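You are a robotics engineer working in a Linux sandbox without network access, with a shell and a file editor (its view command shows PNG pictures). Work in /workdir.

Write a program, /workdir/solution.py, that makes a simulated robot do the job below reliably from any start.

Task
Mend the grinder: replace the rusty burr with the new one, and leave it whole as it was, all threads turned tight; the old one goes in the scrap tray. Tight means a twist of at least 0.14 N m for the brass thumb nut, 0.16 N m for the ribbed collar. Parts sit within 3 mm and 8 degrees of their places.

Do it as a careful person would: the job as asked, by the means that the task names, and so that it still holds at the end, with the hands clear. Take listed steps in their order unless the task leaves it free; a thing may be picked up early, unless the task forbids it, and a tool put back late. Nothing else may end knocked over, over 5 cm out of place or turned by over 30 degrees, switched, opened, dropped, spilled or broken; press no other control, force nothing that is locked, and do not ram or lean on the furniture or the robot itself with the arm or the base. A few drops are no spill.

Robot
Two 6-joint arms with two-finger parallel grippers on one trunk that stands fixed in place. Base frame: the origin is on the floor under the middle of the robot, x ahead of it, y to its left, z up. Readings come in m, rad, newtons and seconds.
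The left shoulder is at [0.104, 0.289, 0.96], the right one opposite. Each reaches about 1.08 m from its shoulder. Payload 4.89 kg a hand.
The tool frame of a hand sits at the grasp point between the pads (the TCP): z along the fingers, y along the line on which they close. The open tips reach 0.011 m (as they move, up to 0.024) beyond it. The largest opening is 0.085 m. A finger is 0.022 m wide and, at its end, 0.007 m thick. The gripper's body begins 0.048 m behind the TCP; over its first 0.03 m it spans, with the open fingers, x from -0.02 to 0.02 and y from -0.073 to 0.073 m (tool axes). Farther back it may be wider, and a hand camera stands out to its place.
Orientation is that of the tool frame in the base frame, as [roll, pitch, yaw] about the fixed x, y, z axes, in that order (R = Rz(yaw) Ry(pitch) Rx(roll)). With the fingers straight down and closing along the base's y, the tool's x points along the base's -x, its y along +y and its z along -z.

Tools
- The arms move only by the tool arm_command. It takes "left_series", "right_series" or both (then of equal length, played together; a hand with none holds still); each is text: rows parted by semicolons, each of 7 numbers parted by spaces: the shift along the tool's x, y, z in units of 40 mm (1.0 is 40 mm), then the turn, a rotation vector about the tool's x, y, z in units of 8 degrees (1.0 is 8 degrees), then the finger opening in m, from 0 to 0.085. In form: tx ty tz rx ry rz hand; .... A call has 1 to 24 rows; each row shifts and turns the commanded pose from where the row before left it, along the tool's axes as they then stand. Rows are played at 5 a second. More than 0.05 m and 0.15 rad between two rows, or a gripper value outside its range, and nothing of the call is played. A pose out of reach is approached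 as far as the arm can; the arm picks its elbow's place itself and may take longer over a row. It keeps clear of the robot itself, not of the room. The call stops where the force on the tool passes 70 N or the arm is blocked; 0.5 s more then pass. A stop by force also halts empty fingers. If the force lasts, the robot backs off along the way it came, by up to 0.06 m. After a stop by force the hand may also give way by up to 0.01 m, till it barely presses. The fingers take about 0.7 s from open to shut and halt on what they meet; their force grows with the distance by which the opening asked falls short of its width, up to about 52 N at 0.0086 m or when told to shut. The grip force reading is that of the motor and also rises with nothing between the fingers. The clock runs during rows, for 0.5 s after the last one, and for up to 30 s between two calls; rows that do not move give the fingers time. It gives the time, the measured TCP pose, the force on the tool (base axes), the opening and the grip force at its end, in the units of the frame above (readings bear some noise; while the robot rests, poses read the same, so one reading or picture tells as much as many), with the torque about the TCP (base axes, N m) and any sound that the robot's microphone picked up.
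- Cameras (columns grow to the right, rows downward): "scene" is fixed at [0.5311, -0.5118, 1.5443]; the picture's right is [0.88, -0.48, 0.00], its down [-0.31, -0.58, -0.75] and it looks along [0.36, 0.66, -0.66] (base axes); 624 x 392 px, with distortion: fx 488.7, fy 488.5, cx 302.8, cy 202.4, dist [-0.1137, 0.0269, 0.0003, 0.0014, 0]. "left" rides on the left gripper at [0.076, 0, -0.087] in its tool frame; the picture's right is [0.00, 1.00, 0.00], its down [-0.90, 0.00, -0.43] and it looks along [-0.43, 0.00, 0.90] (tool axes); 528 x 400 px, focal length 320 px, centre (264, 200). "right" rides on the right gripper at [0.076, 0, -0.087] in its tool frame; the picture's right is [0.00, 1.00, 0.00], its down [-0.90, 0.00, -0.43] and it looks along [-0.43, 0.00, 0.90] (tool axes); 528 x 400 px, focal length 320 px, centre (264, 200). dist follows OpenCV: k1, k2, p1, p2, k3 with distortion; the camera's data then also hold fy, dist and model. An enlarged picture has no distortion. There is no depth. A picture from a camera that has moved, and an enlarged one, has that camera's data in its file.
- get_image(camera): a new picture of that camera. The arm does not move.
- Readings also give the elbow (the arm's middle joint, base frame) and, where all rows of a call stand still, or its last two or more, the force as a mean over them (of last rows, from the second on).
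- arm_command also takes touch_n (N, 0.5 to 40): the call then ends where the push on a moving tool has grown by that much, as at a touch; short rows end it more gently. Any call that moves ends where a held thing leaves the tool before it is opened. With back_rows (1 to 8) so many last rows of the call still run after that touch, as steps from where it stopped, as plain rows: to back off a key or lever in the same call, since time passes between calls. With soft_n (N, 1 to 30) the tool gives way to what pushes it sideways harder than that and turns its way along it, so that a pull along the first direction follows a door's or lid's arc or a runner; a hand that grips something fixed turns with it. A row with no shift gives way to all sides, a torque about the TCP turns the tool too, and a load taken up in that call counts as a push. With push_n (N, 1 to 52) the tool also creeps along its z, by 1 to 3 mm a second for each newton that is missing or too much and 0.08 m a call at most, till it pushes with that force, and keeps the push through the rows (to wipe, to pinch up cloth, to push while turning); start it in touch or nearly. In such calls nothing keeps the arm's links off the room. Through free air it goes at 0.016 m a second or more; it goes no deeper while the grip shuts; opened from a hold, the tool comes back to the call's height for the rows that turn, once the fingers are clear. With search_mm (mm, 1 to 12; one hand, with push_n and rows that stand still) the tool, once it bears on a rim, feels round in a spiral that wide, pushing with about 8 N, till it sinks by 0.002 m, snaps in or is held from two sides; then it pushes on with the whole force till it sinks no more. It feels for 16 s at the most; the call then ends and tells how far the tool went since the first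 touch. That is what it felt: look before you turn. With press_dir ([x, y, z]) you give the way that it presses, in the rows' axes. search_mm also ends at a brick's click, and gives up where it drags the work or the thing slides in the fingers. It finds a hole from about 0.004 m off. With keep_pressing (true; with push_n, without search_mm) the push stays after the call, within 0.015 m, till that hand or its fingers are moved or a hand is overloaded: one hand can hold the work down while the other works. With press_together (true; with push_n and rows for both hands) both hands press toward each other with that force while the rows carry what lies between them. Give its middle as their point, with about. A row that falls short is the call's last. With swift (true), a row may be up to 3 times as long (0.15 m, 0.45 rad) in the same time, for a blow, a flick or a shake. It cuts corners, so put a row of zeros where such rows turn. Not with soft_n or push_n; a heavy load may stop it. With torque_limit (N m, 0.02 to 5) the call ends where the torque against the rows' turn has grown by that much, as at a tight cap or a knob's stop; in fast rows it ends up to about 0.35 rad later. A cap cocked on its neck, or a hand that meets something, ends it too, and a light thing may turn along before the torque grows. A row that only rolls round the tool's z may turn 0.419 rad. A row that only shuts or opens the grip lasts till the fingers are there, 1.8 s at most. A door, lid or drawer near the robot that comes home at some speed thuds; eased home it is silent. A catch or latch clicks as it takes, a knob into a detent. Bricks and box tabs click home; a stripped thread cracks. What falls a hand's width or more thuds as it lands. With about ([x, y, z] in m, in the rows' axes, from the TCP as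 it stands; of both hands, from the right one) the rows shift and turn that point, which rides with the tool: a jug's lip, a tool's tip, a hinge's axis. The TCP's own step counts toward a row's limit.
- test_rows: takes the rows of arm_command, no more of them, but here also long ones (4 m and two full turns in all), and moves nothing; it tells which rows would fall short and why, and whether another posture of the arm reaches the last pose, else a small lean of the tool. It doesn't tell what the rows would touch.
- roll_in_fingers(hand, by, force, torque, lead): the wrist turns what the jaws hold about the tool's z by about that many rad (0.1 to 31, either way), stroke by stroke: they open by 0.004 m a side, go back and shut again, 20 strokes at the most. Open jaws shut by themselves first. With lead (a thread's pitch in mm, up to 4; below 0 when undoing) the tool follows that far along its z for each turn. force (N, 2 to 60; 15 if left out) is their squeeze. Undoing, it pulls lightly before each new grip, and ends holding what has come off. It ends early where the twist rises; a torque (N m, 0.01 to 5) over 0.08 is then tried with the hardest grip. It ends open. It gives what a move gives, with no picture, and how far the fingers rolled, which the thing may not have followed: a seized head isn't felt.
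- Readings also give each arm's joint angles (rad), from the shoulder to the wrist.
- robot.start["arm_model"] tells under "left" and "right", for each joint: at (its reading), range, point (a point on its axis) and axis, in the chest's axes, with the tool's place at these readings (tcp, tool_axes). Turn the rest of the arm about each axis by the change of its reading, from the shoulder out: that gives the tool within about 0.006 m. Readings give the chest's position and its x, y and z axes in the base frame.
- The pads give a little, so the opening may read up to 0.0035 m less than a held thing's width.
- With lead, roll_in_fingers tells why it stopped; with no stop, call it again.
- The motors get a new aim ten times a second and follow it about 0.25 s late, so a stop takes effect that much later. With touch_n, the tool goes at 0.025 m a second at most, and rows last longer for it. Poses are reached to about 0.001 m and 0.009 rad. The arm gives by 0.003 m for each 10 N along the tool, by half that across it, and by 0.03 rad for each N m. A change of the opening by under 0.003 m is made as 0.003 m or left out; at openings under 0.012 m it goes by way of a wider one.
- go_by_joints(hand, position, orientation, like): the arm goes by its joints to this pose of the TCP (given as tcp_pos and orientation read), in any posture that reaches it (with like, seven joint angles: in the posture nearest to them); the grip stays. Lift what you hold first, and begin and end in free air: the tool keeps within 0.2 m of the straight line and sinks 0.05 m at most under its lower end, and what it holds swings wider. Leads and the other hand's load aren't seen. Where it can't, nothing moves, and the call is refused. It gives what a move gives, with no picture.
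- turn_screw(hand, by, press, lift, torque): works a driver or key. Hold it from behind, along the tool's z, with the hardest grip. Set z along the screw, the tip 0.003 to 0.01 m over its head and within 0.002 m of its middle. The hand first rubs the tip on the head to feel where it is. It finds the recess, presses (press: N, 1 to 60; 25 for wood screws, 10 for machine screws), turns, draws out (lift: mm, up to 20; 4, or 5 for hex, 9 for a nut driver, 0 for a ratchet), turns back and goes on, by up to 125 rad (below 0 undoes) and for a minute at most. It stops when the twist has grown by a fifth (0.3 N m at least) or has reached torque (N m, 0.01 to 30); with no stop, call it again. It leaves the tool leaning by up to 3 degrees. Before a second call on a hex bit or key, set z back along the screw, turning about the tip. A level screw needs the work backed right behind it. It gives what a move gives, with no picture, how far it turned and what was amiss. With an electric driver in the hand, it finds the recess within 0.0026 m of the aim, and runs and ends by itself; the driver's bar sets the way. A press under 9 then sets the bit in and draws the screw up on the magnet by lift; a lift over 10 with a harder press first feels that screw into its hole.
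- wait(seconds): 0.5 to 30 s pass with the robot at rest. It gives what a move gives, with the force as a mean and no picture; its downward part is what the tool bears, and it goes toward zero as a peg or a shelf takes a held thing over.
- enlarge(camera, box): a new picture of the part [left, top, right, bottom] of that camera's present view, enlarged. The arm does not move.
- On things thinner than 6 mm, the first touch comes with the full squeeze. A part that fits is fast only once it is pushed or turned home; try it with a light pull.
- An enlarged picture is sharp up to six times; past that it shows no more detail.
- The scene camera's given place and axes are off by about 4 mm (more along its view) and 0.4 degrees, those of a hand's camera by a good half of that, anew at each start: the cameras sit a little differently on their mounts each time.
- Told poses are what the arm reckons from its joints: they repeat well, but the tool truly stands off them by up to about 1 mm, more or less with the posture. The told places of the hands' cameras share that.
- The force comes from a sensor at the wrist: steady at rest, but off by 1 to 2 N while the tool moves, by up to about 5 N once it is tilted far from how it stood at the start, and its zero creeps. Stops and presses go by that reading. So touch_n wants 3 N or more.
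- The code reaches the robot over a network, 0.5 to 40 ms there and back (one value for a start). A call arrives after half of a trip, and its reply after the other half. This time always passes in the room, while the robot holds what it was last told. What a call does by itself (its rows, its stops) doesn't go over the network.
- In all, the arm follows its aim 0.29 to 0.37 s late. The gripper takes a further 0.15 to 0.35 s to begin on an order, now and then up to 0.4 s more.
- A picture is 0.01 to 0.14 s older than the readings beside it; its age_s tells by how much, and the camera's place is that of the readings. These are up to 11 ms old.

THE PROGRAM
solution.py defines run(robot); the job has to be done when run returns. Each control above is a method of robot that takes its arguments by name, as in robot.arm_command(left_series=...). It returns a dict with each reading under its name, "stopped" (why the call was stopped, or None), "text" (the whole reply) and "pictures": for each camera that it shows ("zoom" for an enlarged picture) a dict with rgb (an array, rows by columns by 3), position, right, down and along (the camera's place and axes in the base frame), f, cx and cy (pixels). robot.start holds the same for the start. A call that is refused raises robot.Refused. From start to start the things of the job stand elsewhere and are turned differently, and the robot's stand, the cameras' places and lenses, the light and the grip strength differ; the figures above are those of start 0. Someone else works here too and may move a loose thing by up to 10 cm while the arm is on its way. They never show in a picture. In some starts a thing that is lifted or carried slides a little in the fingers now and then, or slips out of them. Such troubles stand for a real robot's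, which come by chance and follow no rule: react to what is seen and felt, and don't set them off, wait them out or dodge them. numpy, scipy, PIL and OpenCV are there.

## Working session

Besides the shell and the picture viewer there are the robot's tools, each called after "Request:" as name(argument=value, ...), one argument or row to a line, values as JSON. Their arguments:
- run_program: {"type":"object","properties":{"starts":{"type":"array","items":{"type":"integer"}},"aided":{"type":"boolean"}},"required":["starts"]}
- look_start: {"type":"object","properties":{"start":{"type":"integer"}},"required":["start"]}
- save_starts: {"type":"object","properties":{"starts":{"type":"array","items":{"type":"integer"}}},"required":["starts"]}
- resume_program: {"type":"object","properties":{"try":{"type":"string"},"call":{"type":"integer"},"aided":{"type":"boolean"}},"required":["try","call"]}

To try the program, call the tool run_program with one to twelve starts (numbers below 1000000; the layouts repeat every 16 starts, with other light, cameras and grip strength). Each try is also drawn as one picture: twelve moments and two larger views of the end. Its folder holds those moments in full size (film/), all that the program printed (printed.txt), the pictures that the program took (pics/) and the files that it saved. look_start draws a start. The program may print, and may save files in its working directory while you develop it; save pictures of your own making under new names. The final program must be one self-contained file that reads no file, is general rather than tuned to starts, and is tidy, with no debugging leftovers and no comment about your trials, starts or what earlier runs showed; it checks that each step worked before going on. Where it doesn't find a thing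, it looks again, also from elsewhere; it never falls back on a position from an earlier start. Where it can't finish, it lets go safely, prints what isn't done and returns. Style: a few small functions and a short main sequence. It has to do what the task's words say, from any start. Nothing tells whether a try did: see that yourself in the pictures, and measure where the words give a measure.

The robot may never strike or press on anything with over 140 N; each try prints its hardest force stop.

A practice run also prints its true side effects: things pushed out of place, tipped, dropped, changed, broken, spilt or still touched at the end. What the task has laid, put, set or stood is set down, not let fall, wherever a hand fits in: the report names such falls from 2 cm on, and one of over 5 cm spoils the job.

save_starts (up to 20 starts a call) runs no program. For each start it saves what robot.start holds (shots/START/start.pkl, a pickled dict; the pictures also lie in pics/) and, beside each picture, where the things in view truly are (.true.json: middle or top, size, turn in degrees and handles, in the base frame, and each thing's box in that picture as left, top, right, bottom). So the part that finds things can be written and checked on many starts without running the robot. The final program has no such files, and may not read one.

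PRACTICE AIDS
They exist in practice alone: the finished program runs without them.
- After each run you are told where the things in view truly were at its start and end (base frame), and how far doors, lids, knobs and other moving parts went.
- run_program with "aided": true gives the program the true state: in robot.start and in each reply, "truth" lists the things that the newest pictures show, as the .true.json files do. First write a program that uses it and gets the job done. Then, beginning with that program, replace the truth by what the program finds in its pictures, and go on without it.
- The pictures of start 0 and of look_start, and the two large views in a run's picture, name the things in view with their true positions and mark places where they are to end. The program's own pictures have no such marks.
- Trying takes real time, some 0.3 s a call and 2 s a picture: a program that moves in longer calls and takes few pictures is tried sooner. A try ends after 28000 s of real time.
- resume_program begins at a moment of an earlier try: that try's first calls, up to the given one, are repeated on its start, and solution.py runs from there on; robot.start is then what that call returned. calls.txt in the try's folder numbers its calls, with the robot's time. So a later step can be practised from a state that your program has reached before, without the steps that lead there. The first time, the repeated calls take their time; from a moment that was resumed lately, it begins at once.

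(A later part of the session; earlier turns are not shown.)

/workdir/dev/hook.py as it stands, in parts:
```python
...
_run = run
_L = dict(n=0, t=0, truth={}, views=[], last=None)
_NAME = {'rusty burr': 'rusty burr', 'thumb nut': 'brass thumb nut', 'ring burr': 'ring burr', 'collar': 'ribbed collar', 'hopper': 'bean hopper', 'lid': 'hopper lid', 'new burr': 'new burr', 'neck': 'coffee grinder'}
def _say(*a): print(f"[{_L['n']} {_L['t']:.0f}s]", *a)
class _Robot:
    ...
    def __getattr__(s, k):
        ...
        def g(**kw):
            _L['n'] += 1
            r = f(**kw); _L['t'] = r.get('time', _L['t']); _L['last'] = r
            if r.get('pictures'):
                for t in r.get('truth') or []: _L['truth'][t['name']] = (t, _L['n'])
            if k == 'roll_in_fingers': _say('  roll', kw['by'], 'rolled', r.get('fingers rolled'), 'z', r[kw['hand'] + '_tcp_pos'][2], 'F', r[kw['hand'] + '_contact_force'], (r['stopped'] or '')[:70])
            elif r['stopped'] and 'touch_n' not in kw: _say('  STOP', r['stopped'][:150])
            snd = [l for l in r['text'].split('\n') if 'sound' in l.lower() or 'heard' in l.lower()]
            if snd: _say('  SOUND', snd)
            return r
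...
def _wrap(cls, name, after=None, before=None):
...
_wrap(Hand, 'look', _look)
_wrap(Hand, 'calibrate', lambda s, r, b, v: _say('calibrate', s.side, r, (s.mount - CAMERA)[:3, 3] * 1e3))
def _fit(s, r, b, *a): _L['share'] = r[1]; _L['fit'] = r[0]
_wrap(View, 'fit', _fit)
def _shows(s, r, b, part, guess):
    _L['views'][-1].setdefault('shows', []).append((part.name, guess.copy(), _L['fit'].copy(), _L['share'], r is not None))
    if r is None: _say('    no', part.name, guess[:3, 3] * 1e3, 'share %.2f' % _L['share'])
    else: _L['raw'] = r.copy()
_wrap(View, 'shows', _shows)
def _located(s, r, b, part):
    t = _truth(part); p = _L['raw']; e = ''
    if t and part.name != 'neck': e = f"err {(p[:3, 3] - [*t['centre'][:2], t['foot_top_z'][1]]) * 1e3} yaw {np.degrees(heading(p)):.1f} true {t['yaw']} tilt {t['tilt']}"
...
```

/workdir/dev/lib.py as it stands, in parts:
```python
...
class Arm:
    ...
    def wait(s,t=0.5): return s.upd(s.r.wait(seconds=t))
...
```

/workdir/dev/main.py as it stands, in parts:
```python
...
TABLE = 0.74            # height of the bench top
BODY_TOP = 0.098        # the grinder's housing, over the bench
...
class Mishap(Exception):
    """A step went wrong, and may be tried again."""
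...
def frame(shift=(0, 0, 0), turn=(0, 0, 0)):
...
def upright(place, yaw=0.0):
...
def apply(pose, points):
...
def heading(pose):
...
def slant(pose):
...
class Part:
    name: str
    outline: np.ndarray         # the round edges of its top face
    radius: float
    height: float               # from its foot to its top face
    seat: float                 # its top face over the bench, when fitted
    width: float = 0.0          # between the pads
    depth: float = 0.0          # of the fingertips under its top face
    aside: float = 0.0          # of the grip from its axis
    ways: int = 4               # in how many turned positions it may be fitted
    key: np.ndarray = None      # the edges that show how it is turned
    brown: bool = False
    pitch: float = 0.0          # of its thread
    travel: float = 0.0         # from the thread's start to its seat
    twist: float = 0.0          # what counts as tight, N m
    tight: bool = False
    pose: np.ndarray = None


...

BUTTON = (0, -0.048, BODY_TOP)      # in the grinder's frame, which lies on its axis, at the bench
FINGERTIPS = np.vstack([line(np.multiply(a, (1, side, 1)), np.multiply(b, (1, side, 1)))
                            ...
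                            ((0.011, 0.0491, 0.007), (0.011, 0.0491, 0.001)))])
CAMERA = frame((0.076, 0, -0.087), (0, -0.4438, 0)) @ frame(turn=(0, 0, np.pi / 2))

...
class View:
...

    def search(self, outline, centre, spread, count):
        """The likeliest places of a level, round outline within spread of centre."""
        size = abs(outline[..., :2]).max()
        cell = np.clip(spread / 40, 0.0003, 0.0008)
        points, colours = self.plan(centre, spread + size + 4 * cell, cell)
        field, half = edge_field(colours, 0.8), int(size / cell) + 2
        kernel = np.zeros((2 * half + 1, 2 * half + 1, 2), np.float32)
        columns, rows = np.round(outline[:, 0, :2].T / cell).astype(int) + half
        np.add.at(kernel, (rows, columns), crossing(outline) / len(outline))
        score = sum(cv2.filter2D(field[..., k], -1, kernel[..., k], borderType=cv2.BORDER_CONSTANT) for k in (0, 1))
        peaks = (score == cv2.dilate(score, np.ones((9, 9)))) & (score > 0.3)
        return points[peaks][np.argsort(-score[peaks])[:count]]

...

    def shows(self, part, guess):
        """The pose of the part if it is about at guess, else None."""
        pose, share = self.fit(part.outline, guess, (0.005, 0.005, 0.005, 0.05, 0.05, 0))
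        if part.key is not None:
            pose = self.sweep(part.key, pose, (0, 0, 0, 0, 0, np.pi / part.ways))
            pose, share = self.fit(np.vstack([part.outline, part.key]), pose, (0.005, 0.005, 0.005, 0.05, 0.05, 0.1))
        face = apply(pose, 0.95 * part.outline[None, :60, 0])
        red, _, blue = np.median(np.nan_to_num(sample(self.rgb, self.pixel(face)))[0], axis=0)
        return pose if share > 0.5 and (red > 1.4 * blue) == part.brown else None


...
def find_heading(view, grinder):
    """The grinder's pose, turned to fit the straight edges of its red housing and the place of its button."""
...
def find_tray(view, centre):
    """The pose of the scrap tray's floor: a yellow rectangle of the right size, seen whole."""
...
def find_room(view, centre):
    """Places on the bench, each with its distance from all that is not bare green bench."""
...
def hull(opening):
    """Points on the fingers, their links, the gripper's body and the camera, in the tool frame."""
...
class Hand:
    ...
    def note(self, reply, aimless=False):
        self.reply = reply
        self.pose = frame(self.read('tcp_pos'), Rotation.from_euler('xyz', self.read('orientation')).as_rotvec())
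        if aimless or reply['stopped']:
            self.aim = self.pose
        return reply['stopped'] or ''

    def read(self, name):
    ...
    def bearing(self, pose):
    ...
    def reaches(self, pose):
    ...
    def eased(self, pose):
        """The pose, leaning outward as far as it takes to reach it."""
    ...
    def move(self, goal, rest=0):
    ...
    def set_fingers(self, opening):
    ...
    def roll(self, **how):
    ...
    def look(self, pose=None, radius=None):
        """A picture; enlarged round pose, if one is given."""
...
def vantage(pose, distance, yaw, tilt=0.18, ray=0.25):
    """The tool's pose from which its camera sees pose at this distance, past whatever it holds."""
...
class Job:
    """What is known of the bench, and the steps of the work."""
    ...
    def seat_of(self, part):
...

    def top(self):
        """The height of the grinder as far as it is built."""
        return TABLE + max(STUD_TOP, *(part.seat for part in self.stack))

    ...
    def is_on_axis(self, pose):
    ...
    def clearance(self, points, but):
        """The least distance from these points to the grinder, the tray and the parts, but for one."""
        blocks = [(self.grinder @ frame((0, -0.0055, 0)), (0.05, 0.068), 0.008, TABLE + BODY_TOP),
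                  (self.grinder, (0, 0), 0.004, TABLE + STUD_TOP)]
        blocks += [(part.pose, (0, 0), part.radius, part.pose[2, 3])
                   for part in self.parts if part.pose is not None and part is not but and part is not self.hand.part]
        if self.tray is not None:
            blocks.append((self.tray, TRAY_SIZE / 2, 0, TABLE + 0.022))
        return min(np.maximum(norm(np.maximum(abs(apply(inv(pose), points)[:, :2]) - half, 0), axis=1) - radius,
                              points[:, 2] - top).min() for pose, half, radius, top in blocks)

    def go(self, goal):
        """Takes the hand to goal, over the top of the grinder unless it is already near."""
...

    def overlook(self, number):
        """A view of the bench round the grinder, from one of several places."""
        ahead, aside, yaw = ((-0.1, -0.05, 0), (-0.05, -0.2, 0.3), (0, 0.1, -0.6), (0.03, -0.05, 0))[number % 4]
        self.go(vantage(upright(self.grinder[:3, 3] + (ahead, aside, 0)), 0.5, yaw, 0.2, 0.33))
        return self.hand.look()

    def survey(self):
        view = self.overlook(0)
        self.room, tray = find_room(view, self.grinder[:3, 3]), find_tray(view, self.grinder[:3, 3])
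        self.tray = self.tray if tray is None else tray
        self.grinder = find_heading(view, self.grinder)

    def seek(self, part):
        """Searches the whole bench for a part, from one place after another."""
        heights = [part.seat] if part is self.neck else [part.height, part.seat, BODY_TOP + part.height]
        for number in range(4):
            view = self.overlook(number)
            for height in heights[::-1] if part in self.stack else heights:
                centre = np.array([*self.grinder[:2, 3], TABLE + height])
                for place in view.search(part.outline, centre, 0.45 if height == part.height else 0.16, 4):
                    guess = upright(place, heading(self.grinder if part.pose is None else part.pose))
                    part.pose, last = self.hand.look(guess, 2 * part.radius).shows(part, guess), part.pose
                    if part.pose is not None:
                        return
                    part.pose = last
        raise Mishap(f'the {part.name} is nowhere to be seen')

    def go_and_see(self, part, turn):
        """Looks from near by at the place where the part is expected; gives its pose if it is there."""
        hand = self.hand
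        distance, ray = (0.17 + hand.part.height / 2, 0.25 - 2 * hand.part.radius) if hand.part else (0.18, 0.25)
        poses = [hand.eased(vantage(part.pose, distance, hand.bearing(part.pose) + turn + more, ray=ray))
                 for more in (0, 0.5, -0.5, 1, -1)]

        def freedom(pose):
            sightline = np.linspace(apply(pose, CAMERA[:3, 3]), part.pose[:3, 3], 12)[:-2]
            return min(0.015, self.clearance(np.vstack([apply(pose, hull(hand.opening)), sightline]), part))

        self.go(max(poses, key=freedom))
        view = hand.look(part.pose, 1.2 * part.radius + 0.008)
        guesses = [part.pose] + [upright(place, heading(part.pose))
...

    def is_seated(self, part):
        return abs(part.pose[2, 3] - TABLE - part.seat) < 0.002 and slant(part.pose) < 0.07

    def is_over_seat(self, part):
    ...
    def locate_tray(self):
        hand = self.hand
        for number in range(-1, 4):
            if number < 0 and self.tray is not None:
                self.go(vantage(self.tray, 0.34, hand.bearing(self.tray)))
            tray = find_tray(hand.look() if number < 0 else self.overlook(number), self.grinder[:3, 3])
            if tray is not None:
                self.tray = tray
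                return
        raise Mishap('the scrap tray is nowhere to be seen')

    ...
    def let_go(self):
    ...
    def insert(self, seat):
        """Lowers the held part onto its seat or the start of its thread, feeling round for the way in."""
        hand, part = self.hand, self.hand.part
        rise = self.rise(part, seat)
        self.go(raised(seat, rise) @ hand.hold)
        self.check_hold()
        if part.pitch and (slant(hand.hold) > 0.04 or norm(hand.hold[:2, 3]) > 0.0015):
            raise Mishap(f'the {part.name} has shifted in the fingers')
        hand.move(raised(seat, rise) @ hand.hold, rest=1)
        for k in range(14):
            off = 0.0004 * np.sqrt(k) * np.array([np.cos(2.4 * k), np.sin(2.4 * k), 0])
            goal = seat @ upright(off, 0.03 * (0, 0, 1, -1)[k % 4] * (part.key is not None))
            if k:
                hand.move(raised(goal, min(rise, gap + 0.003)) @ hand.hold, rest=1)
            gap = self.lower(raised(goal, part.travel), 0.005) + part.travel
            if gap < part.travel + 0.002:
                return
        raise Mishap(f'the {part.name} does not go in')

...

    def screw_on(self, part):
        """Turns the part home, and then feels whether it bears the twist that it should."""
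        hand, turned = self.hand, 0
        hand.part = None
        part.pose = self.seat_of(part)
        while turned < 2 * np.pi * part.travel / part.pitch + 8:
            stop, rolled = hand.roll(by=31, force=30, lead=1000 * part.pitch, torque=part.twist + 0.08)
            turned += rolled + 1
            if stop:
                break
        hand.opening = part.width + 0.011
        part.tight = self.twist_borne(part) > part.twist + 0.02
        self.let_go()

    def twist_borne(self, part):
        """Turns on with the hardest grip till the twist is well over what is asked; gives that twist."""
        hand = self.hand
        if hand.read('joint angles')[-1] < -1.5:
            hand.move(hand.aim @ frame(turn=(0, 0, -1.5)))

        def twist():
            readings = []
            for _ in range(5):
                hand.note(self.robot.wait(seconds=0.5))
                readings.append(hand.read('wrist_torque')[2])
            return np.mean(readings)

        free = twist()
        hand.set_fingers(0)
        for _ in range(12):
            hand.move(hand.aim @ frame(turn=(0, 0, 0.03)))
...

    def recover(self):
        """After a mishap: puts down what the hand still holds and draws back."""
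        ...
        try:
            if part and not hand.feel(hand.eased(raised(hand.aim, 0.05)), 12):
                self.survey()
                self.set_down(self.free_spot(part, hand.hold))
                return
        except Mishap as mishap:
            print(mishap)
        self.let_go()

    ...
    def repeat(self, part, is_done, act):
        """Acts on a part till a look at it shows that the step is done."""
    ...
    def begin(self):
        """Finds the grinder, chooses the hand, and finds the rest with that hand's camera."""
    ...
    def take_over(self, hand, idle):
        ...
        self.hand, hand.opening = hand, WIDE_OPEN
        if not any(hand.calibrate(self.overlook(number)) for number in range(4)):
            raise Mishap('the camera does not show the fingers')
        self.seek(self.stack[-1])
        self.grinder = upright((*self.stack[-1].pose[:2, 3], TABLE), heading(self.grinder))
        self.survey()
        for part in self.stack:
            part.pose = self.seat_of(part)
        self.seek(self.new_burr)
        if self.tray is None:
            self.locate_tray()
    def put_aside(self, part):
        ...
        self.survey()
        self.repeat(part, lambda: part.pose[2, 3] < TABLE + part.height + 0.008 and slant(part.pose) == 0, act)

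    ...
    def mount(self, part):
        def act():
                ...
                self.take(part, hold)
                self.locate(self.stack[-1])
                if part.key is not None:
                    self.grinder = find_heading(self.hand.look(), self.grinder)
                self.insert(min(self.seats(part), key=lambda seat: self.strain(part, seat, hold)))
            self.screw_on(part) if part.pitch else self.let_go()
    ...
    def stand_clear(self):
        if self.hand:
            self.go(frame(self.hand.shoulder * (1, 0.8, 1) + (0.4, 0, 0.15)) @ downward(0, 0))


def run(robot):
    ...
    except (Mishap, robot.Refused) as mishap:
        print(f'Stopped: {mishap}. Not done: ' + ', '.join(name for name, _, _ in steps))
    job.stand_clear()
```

```bash
cd /workdir; cat runs/017_start0/printed.txt | cut -c1-700
```

```text
start 0.0 [0.5881, 0.458, 1.141] [-3.141, 0.0, 3.142] stopped: None
     [] ['stopped', 'text', 'time', 'truth', 'pictures', 'arm_model']
out 0.36 2.2 [0.8678, 0.4577, 1.1412] [3.14, 0.001, 3.142] stopped: None
     ["left joints allow a turn about the tool's z of: [2.793, -3.142]"] ['stopped', 'text', 'time', "left joints allow a turn about the tool's z of", 'truth', 'pictures']
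out +0.2 3.1 [0.8706, 0.4578, 1.1404] [-3.141, 0.003, -3.14] stopped: None
     ['left hand out of reach, approached as far as the arm can: row 1 (row 1: joint 3 at its end (1 is at the shoulder); short by 0.038 m and 0.0 rad)', "left joints allow a turn about the tool's z of: [2.793, -3.142]"] ['stopped', 'text', 'time', 'left hand out of reach, approached as far as the arm can', "left joints allow a turn about the tool's z of", 'truth', 'pictures']
back 0.04 4.7 [0.8306, 0.4582, 1.14] [-3.141, 0.003, -3.14] stopped: None
     ["left joints allow a turn about the tool's z of: [2.793, -3.142]"] ['stopped', 'text', 'time', "left joints allow a turn about the tool's z of", 'truth', 'pictures']
back 0.2 6.4 [0.63, 0.458, 1.1395] [-3.141, 0.005, -3.14] stopped: None
     ["left joints allow a turn about the tool's z of: [2.618, -3.316]"] ['stopped', 'text', 'time', "left joints allow a turn about the tool's z of", 'truth', 'pictures']
rest 7.5 [0.6305, 0.4579, 1.1394] [-3.141, 0.002, -3.14] stopped: None
     ["left joints allow a turn about the tool's z of: [2.618, -3.316]"] ['stopped', 'text', 'time', "left joints allow a turn about the tool's z of", 'truth', 'pictures']
in 0.6 10.4 [0.2309, 0.4575, 1.1373] [-3.141, 0.003, -3.142] stopped: None
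     ["left hand out of reach, approached as far as the arm can: row 11 (row 11: the arm would meet the robot's body; short by 0.04 m and 0.0 rad)", "left joints allow a turn about the tool's z of: [1.92, 0.0]"] ['stopped', 'text', 'time', 'left hand out of reach, approached as far as the arm can', "left joints allow a turn about the tool's z of", 'truth', 'pictures']
rest 11.5 [0.2309, 0.4576, 1.1375] [-3.141, 0.003, -3.14] stopped: None
     ["left joints allow a turn about the tool's z of: [1.92, 0.0]"] ['stopped', 'text', 'time', "left joints allow a turn about the tool's z of", 'truth', 'pictures']
out 0.4 14.2 [0.6309, 0.4575, 1.1391] [-3.142, 0.0, 3.142] stopped: None
     ["left joints allow a turn about the tool's z of: [2.618, -3.316]"] ['stopped', 'text', 'time', "left joints allow a turn about the tool's z of", 'truth', 'pictures']
roll 19.1 [0.631, 0.4562, 1.1393] [-3.138, -0.007, 0.381] stopped: None
     ['left hand out of reach, approached as far as the arm can: row 21 (row 21: joint 6 at its end (1 is at the shoulder); short by 0.001 m and 0.14 rad)', "left joints allow a turn about the tool's z of: [0.0, -6.109]"] ['stopped', 'text', 'time', 'left hand out of reach, approached as far as the arm can', "left joints allow a turn about the tool's z of", 'truth', 'pictures']
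roll back 20.8 [0.631, 0.4563, 1.1394] [-3.138, -0.007, 1.077] stopped: None
     ["left joints allow a turn about the tool's z of: [0.698, -5.411]"] ['stopped', 'text', 'time', "left joints allow a turn about the tool's z of", 'truth', 'pictures']
rest 21.9 [0.631, 0.4563, 1.1393] [-3.138, -0.007, 1.077] stopped: None
     ["left joints allow a turn about the tool's z of: [0.698, -5.411]"] ['stopped', 'text', 'time', "left joints allow a turn about the tool's z of", 'truth', 'pictures']
```

```bash
cd /workdir; cp dev/main.py dev/main_015.py; python3 - <<'EOF'
import re
s = open('dev/main.py').read()
def rep(a, b, n=1):
    global s
    assert s.count(a) == n, (a, s.count(a))
    s = s.replace(a, b)

rep('''        return pose if share > 0.5 and (red > 1.4 * blue) == part.brown else None
''', '''        near = norm((pose - guess)[:3, 3]) < 0.012
        return pose if near and share > least and (red > 1.4 * blue) == part.brown else None
''')
rep("def shows(self, part, guess):", "def shows(self, part, guess, least=0.6):")
rep('''        if aimless or reply['stopped']:
            self.aim = self.pose
        return reply['stopped'] or \'\'
''', '''        stop = reply['stopped'] or ('a pose is out of reach' if 'out of reach' in reply['text'] else '')
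        if aimless or stop:
            self.aim = self.pose
        return stop
''')

a = s.index("    def overlook(self, number):"); b = s.index("    def is_seated(self, part):")
s = s[:a] + '''    def overlook(self, number):
        """A view of the bench round the grinder, from one of several places."""
        ahead, aside, yaw, tilt = OVERLOOKS[number]
        self.go(vantage(upright(self.grinder[:3, 3] + (ahead, aside, 0)), 0.5, yaw, tilt, 0.13 + tilt))
        return self.hand.look()

    def survey(self):
        view = self.overlook(0)
        self.room, tray = find_room(view, self.grinder[:3, 3]), find_tray(view, self.grinder[:3, 3])
        self.tray = self.tray if tray is None else tray
        self.grinder = find_heading(view, self.grinder)

    def could_be(self, part, place, view):
        """Whether a part may stand there: within reach, in plain view, and on the grinder if it is high up."""
        height, inside = place[2] - TABLE, abs(apply(inv(self.housing()), place)[:2]) < HOUSING / 2
        if height > BODY_TOP:
            return all(inside) or part.pose is None
        sightline = np.linspace(place + (0, 0, 0.02), view.camera[:3, 3], 30)
        return norm((place - self.hand.shoulder)[:2]) < 1.12 and self.clearance(sightline, part) > 0

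    def sightings(self, part):
        """Where the part seems to be, as the whole bench is searched from one place after another."""
        if part.pose is not None:
            yield part.pose
        heights = [part.seat] if part is self.neck else [part.height, part.seat, BODY_TOP + part.height]
        yaw = heading(self.grinder if part.pose is None else part.pose)
        for number in range(len(OVERLOOKS)):
            view = self.overlook(number)
            lookout = self.hand.aim
            for height in sorted(heights, key=lambda height: part in self.stack and height != part.seat):
                centre = np.array([*self.grinder[:2, 3], TABLE + height])
                places = view.search(part.outline, centre, 0.45 if height == part.height else 0.16)
                for place in itertools.islice((place for place in places if self.could_be(part, place, view)), 3):
                    if self.hand.aim is not lookout:
                        self.go(lookout)
                        lookout = self.hand.aim
                    pose = self.hand.look(upright(place), 2 * part.radius).shows(part, upright(place, yaw))
                    if pose is not None:
                        yield pose

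    def go_and_see(self, part, guess, turn):
        """Looks at guess from as near as is safe; gives the part's pose if it is there."""
        hand = self.hand
        near, ray = (0.17 + hand.part.height / 2, 0.25 - 2 * hand.part.radius) if hand.part else (0.18, 0.25)
        for distance, more in itertools.product((near, 0.26, 0.36), (0, 0.5, -0.5, 1, -1)):
            pose = hand.eased(vantage(guess, distance, hand.bearing(guess) + turn + more, ray=ray))
            sightline = np.linspace(apply(pose, CAMERA[:3, 3]), guess[:3, 3], 12)[:-2]
            if hand.reaches(pose) and min(self.clearance(apply(pose, hull(hand.opening)), part) - 0.015,
                                          self.clearance(sightline, part) - 0.005) > 0:
                break
        else:
            return None
        self.go(pose)
        view = hand.look(guess, 1.2 * part.radius + 0.008)
        guesses = [guess] + [upright(place, heading(guess)) for place in view.search(part.outline, guess[:3, 3], 0.01)[:2]]
        return next((pose for pose in (view.shows(part, guess) for guess in guesses) if pose is not None), None)

    def locate(self, part):
        """Finds a part exactly, and so the grinder if the part sits on it."""
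        looks = (self.go_and_see(part, guess, turn) for guess in self.sightings(part) for turn in (0, 0.4))
        pose = next((pose for pose in looks if pose is not None), None)
        if pose is None:
            raise Mishap(f'the {part.name} is nowhere to be seen')
        part.pose = pose if slant(pose) > 0.07 else upright(pose[:3, 3], heading(pose))
        if not part.measured and abs(pose[2, 3] - TABLE - part.seat) < 0.005:
            part.seat, part.measured = pose[2, 3] - TABLE, True
        if self.is_seated(part):
            self.grinder = upright((*pose[:2, 3], TABLE), heading(self.grinder))
            self.stack = [other for other in self.stack if other is not part] + [part]
            for other in self.stack[:-1]:
                other.pose = self.seat_of(other)
        elif part in self.stack and not self.is_over_seat(part):
            self.stack.remove(part)

''' + s[b:]

rep("    def search(self, outline, centre, spread, count):", "    def search(self, outline, centre, spread):")
rep('"""The likeliest places of a level, round outline within spread of centre."""', '"""The likely places of a level, round outline within spread of centre, the best first."""')
rep("np.argsort(-score[peaks])[:count]]", "np.argsort(-score[peaks])[:30]]")
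rep("    tight: bool = False\n", "    tight: bool = False\n    measured: bool = False      # whether seat is as the camera saw it before the part came off\n")
rep("BUTTON = (0, -0.048, BODY_TOP)", "HOUSING = np.array([0.115, 0.150])\nBUTTON = (0, -0.048, BODY_TOP)")
rep("CAMERA = frame(", "OVERLOOKS = ((-0.1, -0.05, 0, 0.2), (0.04, 0, 0, 0), (-0.03, -0.2, 0.3, 0.2), (0, 0.12, -0.6, 0.2))\nCAMERA = frame(")
rep("blocks = [(self.grinder @ frame((0, -0.0055, 0)), (0.05, 0.068), 0.008, TABLE + BODY_TOP),", "blocks = [(self.housing(), HOUSING / 2 - 0.007, 0.008, TABLE + BODY_TOP),")
rep('''    def top(self):''', '''    def housing(self):
        return self.grinder @ frame((0, -0.0055, 0))

    def top(self):''')
rep("return abs(part.pose[2, 3] - TABLE - part.seat) < 0.002 and", "return abs(part.pose[2, 3] - TABLE - part.seat) < 0.002 and")
rep("for number in range(-1, 4):", "for number in range(-1, len(OVERLOOKS)):")
rep('''            if gap < part.travel + 0.002:
                return
''', '''            if gap < part.travel - 0.004 and not hand.reply['stopped']:
                raise Mishap(f'there is nothing under the {part.name}')
            if gap < part.travel + 0.002:
                return
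''')
a = s.index("    def screw_on(self, part):"); b = s.index("    def recover(self):")
s = s[:a] + '''    def screw_on(self, part):
        """Turns the part home, and then feels whether it bears the twist that it should."""
        hand, turned = self.hand, 0
        hand.part = None
        part.pose = self.seat_of(part)
        while turned < 2 * np.pi * part.travel / part.pitch + 8:
            stop, rolled = hand.roll(by=31, force=30, lead=1000 * part.pitch, torque=part.twist + 0.08)
            turned += rolled + 1
            if stop:
                break
        hand.opening = part.width + 0.011
        part.tight = self.bears(part.twist + 0.08)
        self.let_go()

    def bears(self, twist):
        """Turns on with the hardest grip, in small steps; tells whether the twist grew that far."""
        hand = self.hand
        if hand.read('joint angles')[-1] < -1.5:
            hand.move(hand.aim @ frame(turn=(0, 0, -1.5)))
        hand.note(self.robot.wait(seconds=3))
        free, times = hand.read('wrist_torque')[2], 0
        hand.set_fingers(0)
        for _ in range(15):
            hand.move(hand.aim @ frame(turn=(0, 0, 0.03)))
            times += int((hand.read('wrist_torque')[2] - free) / twist)
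            if times >= 2:
                return True
        return False

''' + s[b:]
rep('''        self.seek(self.stack[-1])
        self.grinder = upright((*self.stack[-1].pose[:2, 3], TABLE), heading(self.grinder))
        self.survey()
        for part in self.stack:
            part.pose = self.seat_of(part)
        self.seek(self.new_burr)
''', '''        self.locate(self.stack[-1])
        self.survey()
        self.locate(self.new_burr)
''')
rep("for number in range(4)):\n            raise Mishap('the camera", "for number in range(len(OVERLOOKS))):\n            raise Mishap('the camera")
rep("and slant(part.pose) == 0, act)", "and slant(part.pose) < 0.07, act)")
rep('''        self.survey()
        self.repeat(part, is_done, act)
''', '''        self.survey()
        self.repeat(part, is_done, act)
        self.new_burr.seat, self.new_burr.measured = part.seat, True
''')
open('dev/main.py', 'w').write(s)
EOF
grep -n "seek\|twist_borne" dev/*.py | grep -v main_015
```

```text
dev/hook.py:53:_wrap(Job, 'seek', lambda s, r, b, part: _say('sought', part.name, part.pose[:3, 3] * 1e3, 'share %.2f' % _L['share']))
dev/hook.py:59:_wrap(Job, 'twist_borne', lambda s, r, b, *a: _say('  twist borne %.3f' % r, 'z', s.hand.read('tcp_pos')[2]))
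```

```bash
cd /workdir; python3 - <<'EOF'
s = open('dev/main.py').read()
def rep(a, b, n=1):
    global s
    assert s.count(a) == n, (a, s.count(a))
    s = s.replace(a, b)
a = s.index("    def could_be(self, part, place, view):"); b = s.index("    def go_and_see(self, part, guess, turn):")
s = s[:a] + '''    def could_be(self, part, place, view):
        """Whether a part may stand there: on the grinder if it is high up, else within reach and in plain view."""
        if place[2] > TABLE + BODY_TOP:
            return part in self.stack or all(abs(apply(inv(self.housing()), place)[:2]) < HOUSING / 2)
        sightline = np.linspace(place + (0, 0, 0.02), view.camera[:3, 3], 30)
        return norm((place - self.hand.shoulder)[:2]) < 1.12 and self.clearance(sightline, part) > 0

    def sightings(self, part):
        """Where the part seems to be, as the whole bench is searched from one place after another."""
        heights = [part.seat] if part in self.stack else [part.height]
        if part.pose is not None:
            yield part.pose
            heights += [height for height in (part.height, part.seat, BODY_TOP + part.height) if height not in heights]
        yaw = heading(self.grinder if part.pose is None else part.pose)
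        for number, height in itertools.product(range(len(OVERLOOKS)), heights):
            view, centre = self.overlook(number), np.array([*self.grinder[:2, 3], TABLE + height])
            places = view.search(part.outline, centre, 0.45 if height < BODY_TOP else 0.16)
            guesses = [upright(place, yaw) for place in places if self.could_be(part, place, view)][:3]
            poses = [self.hand.look(guess, 2 * part.radius).shows(part, guess) for guess in guesses]
            yield from (pose for pose in poses if pose is not None)

''' + s[b:]
rep('''        return abs(part.pose[2, 3] - TABLE - part.seat) < 0.002 and slant(part.pose) < 0.07
''', '''        level = abs(part.pose[2, 3] - TABLE - part.seat) < 0.002 and slant(part.pose) < 0.07
        return level and (part in self.stack or self.is_on_axis(part.pose))
''')
rep('''        print(f'Stopped: {mishap}. Not done: ' + ', '.join(name for name, _, _ in steps))
    job.stand_clear()
''', '''        print(f'Stopped: {mishap}. Not done: ' + ', '.join(name for name, _, _ in steps))
    try:
        job.stand_clear()
    except (Mishap, robot.Refused) as mishap:
        print(f'The hand is not drawn back: {mishap}')
''')
rep('''        if self.hand:
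            self.go(frame(''', '''        if self.hand:
            if self.hand.part:
                self.recover()
            self.go(frame(''')
open('dev/main.py', 'w').write(s)
h = open('dev/hook.py').read()
h = h.replace("""_wrap(Job, 'seek', lambda s, r, b, part: _say('sought', part.name, part.pose[:3, 3] * 1e3, 'share %.2f' % _L['share']))\n""", "")
h = h.replace("""_wrap(Job, 'twist_borne', lambda s, r, b, *a: _say('  twist borne %.3f' % r, 'z', s.hand.read('tcp_pos')[2]))""",
 """_wrap(Job, 'bears', lambda s, r, b, *a: _say('  bears', r, _L['tq'][b:], 'z', s.hand.read('tcp_pos')[2]), lambda s, t: len(_L['tq']))""")
h = h.replace("views=[], last=None)", "views=[], last=None, tq=[])")
h = h.replace("_L['last'] = r\n", "_L['last'] = r\n            _L['tq'].append(r.get(_L.get('side', 'left') + '_wrist_torque', [0] * 3)[2])\n            if 'out of reach' in r['text']: _say('  REACH', r['text'].split('out of reach')[1][:150])\n")
h = h.replace("lambda s, r, b, v: _say('calibrate', s.side, r, (s.mount - CAMERA)[:3, 3] * 1e3))", "lambda s, r, b, v: (_L.update(side=s.side), _say('calibrate', s.side, r, (s.mount - CAMERA)[:3, 3] * 1e3)))")
h = h.replace("def _shows(s, r, b, part, guess):", "def _shows(s, r, b, part, guess, *a):")
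h = h.replace("    else: _L['raw'] = r.copy()\n", "    else:\n        _L['raw'] = r.copy()\n        if _L['views'][-1]['by'] != 'go_and_see': _say('    sighted', part.name, r[:3, 3] * 1e3, 'share %.2f' % _L['share'])\n")
h = h.replace("    if r is None: _say('    no',", "    if r is None:\n        if _L['share'] > 0.4 or _L['views'][-1]['by'] == 'go_and_see': _say('    no',")
open('dev/hook.py', 'w').write(h)
EOF
cat > dev/only_begin.py <<'EOF'

def _run(robot):
    job = Job(robot); job.begin(); _say('tray', job.tray[:3, 3], np.degrees(heading(job.tray)), job.hand.side)
EOF
cat dev/main.py dev/hook.py dev/only_begin.py > solution.py; python3 -c "import ast;ast.parse(open('solution.py').read())"
```

```text
(no output)
```

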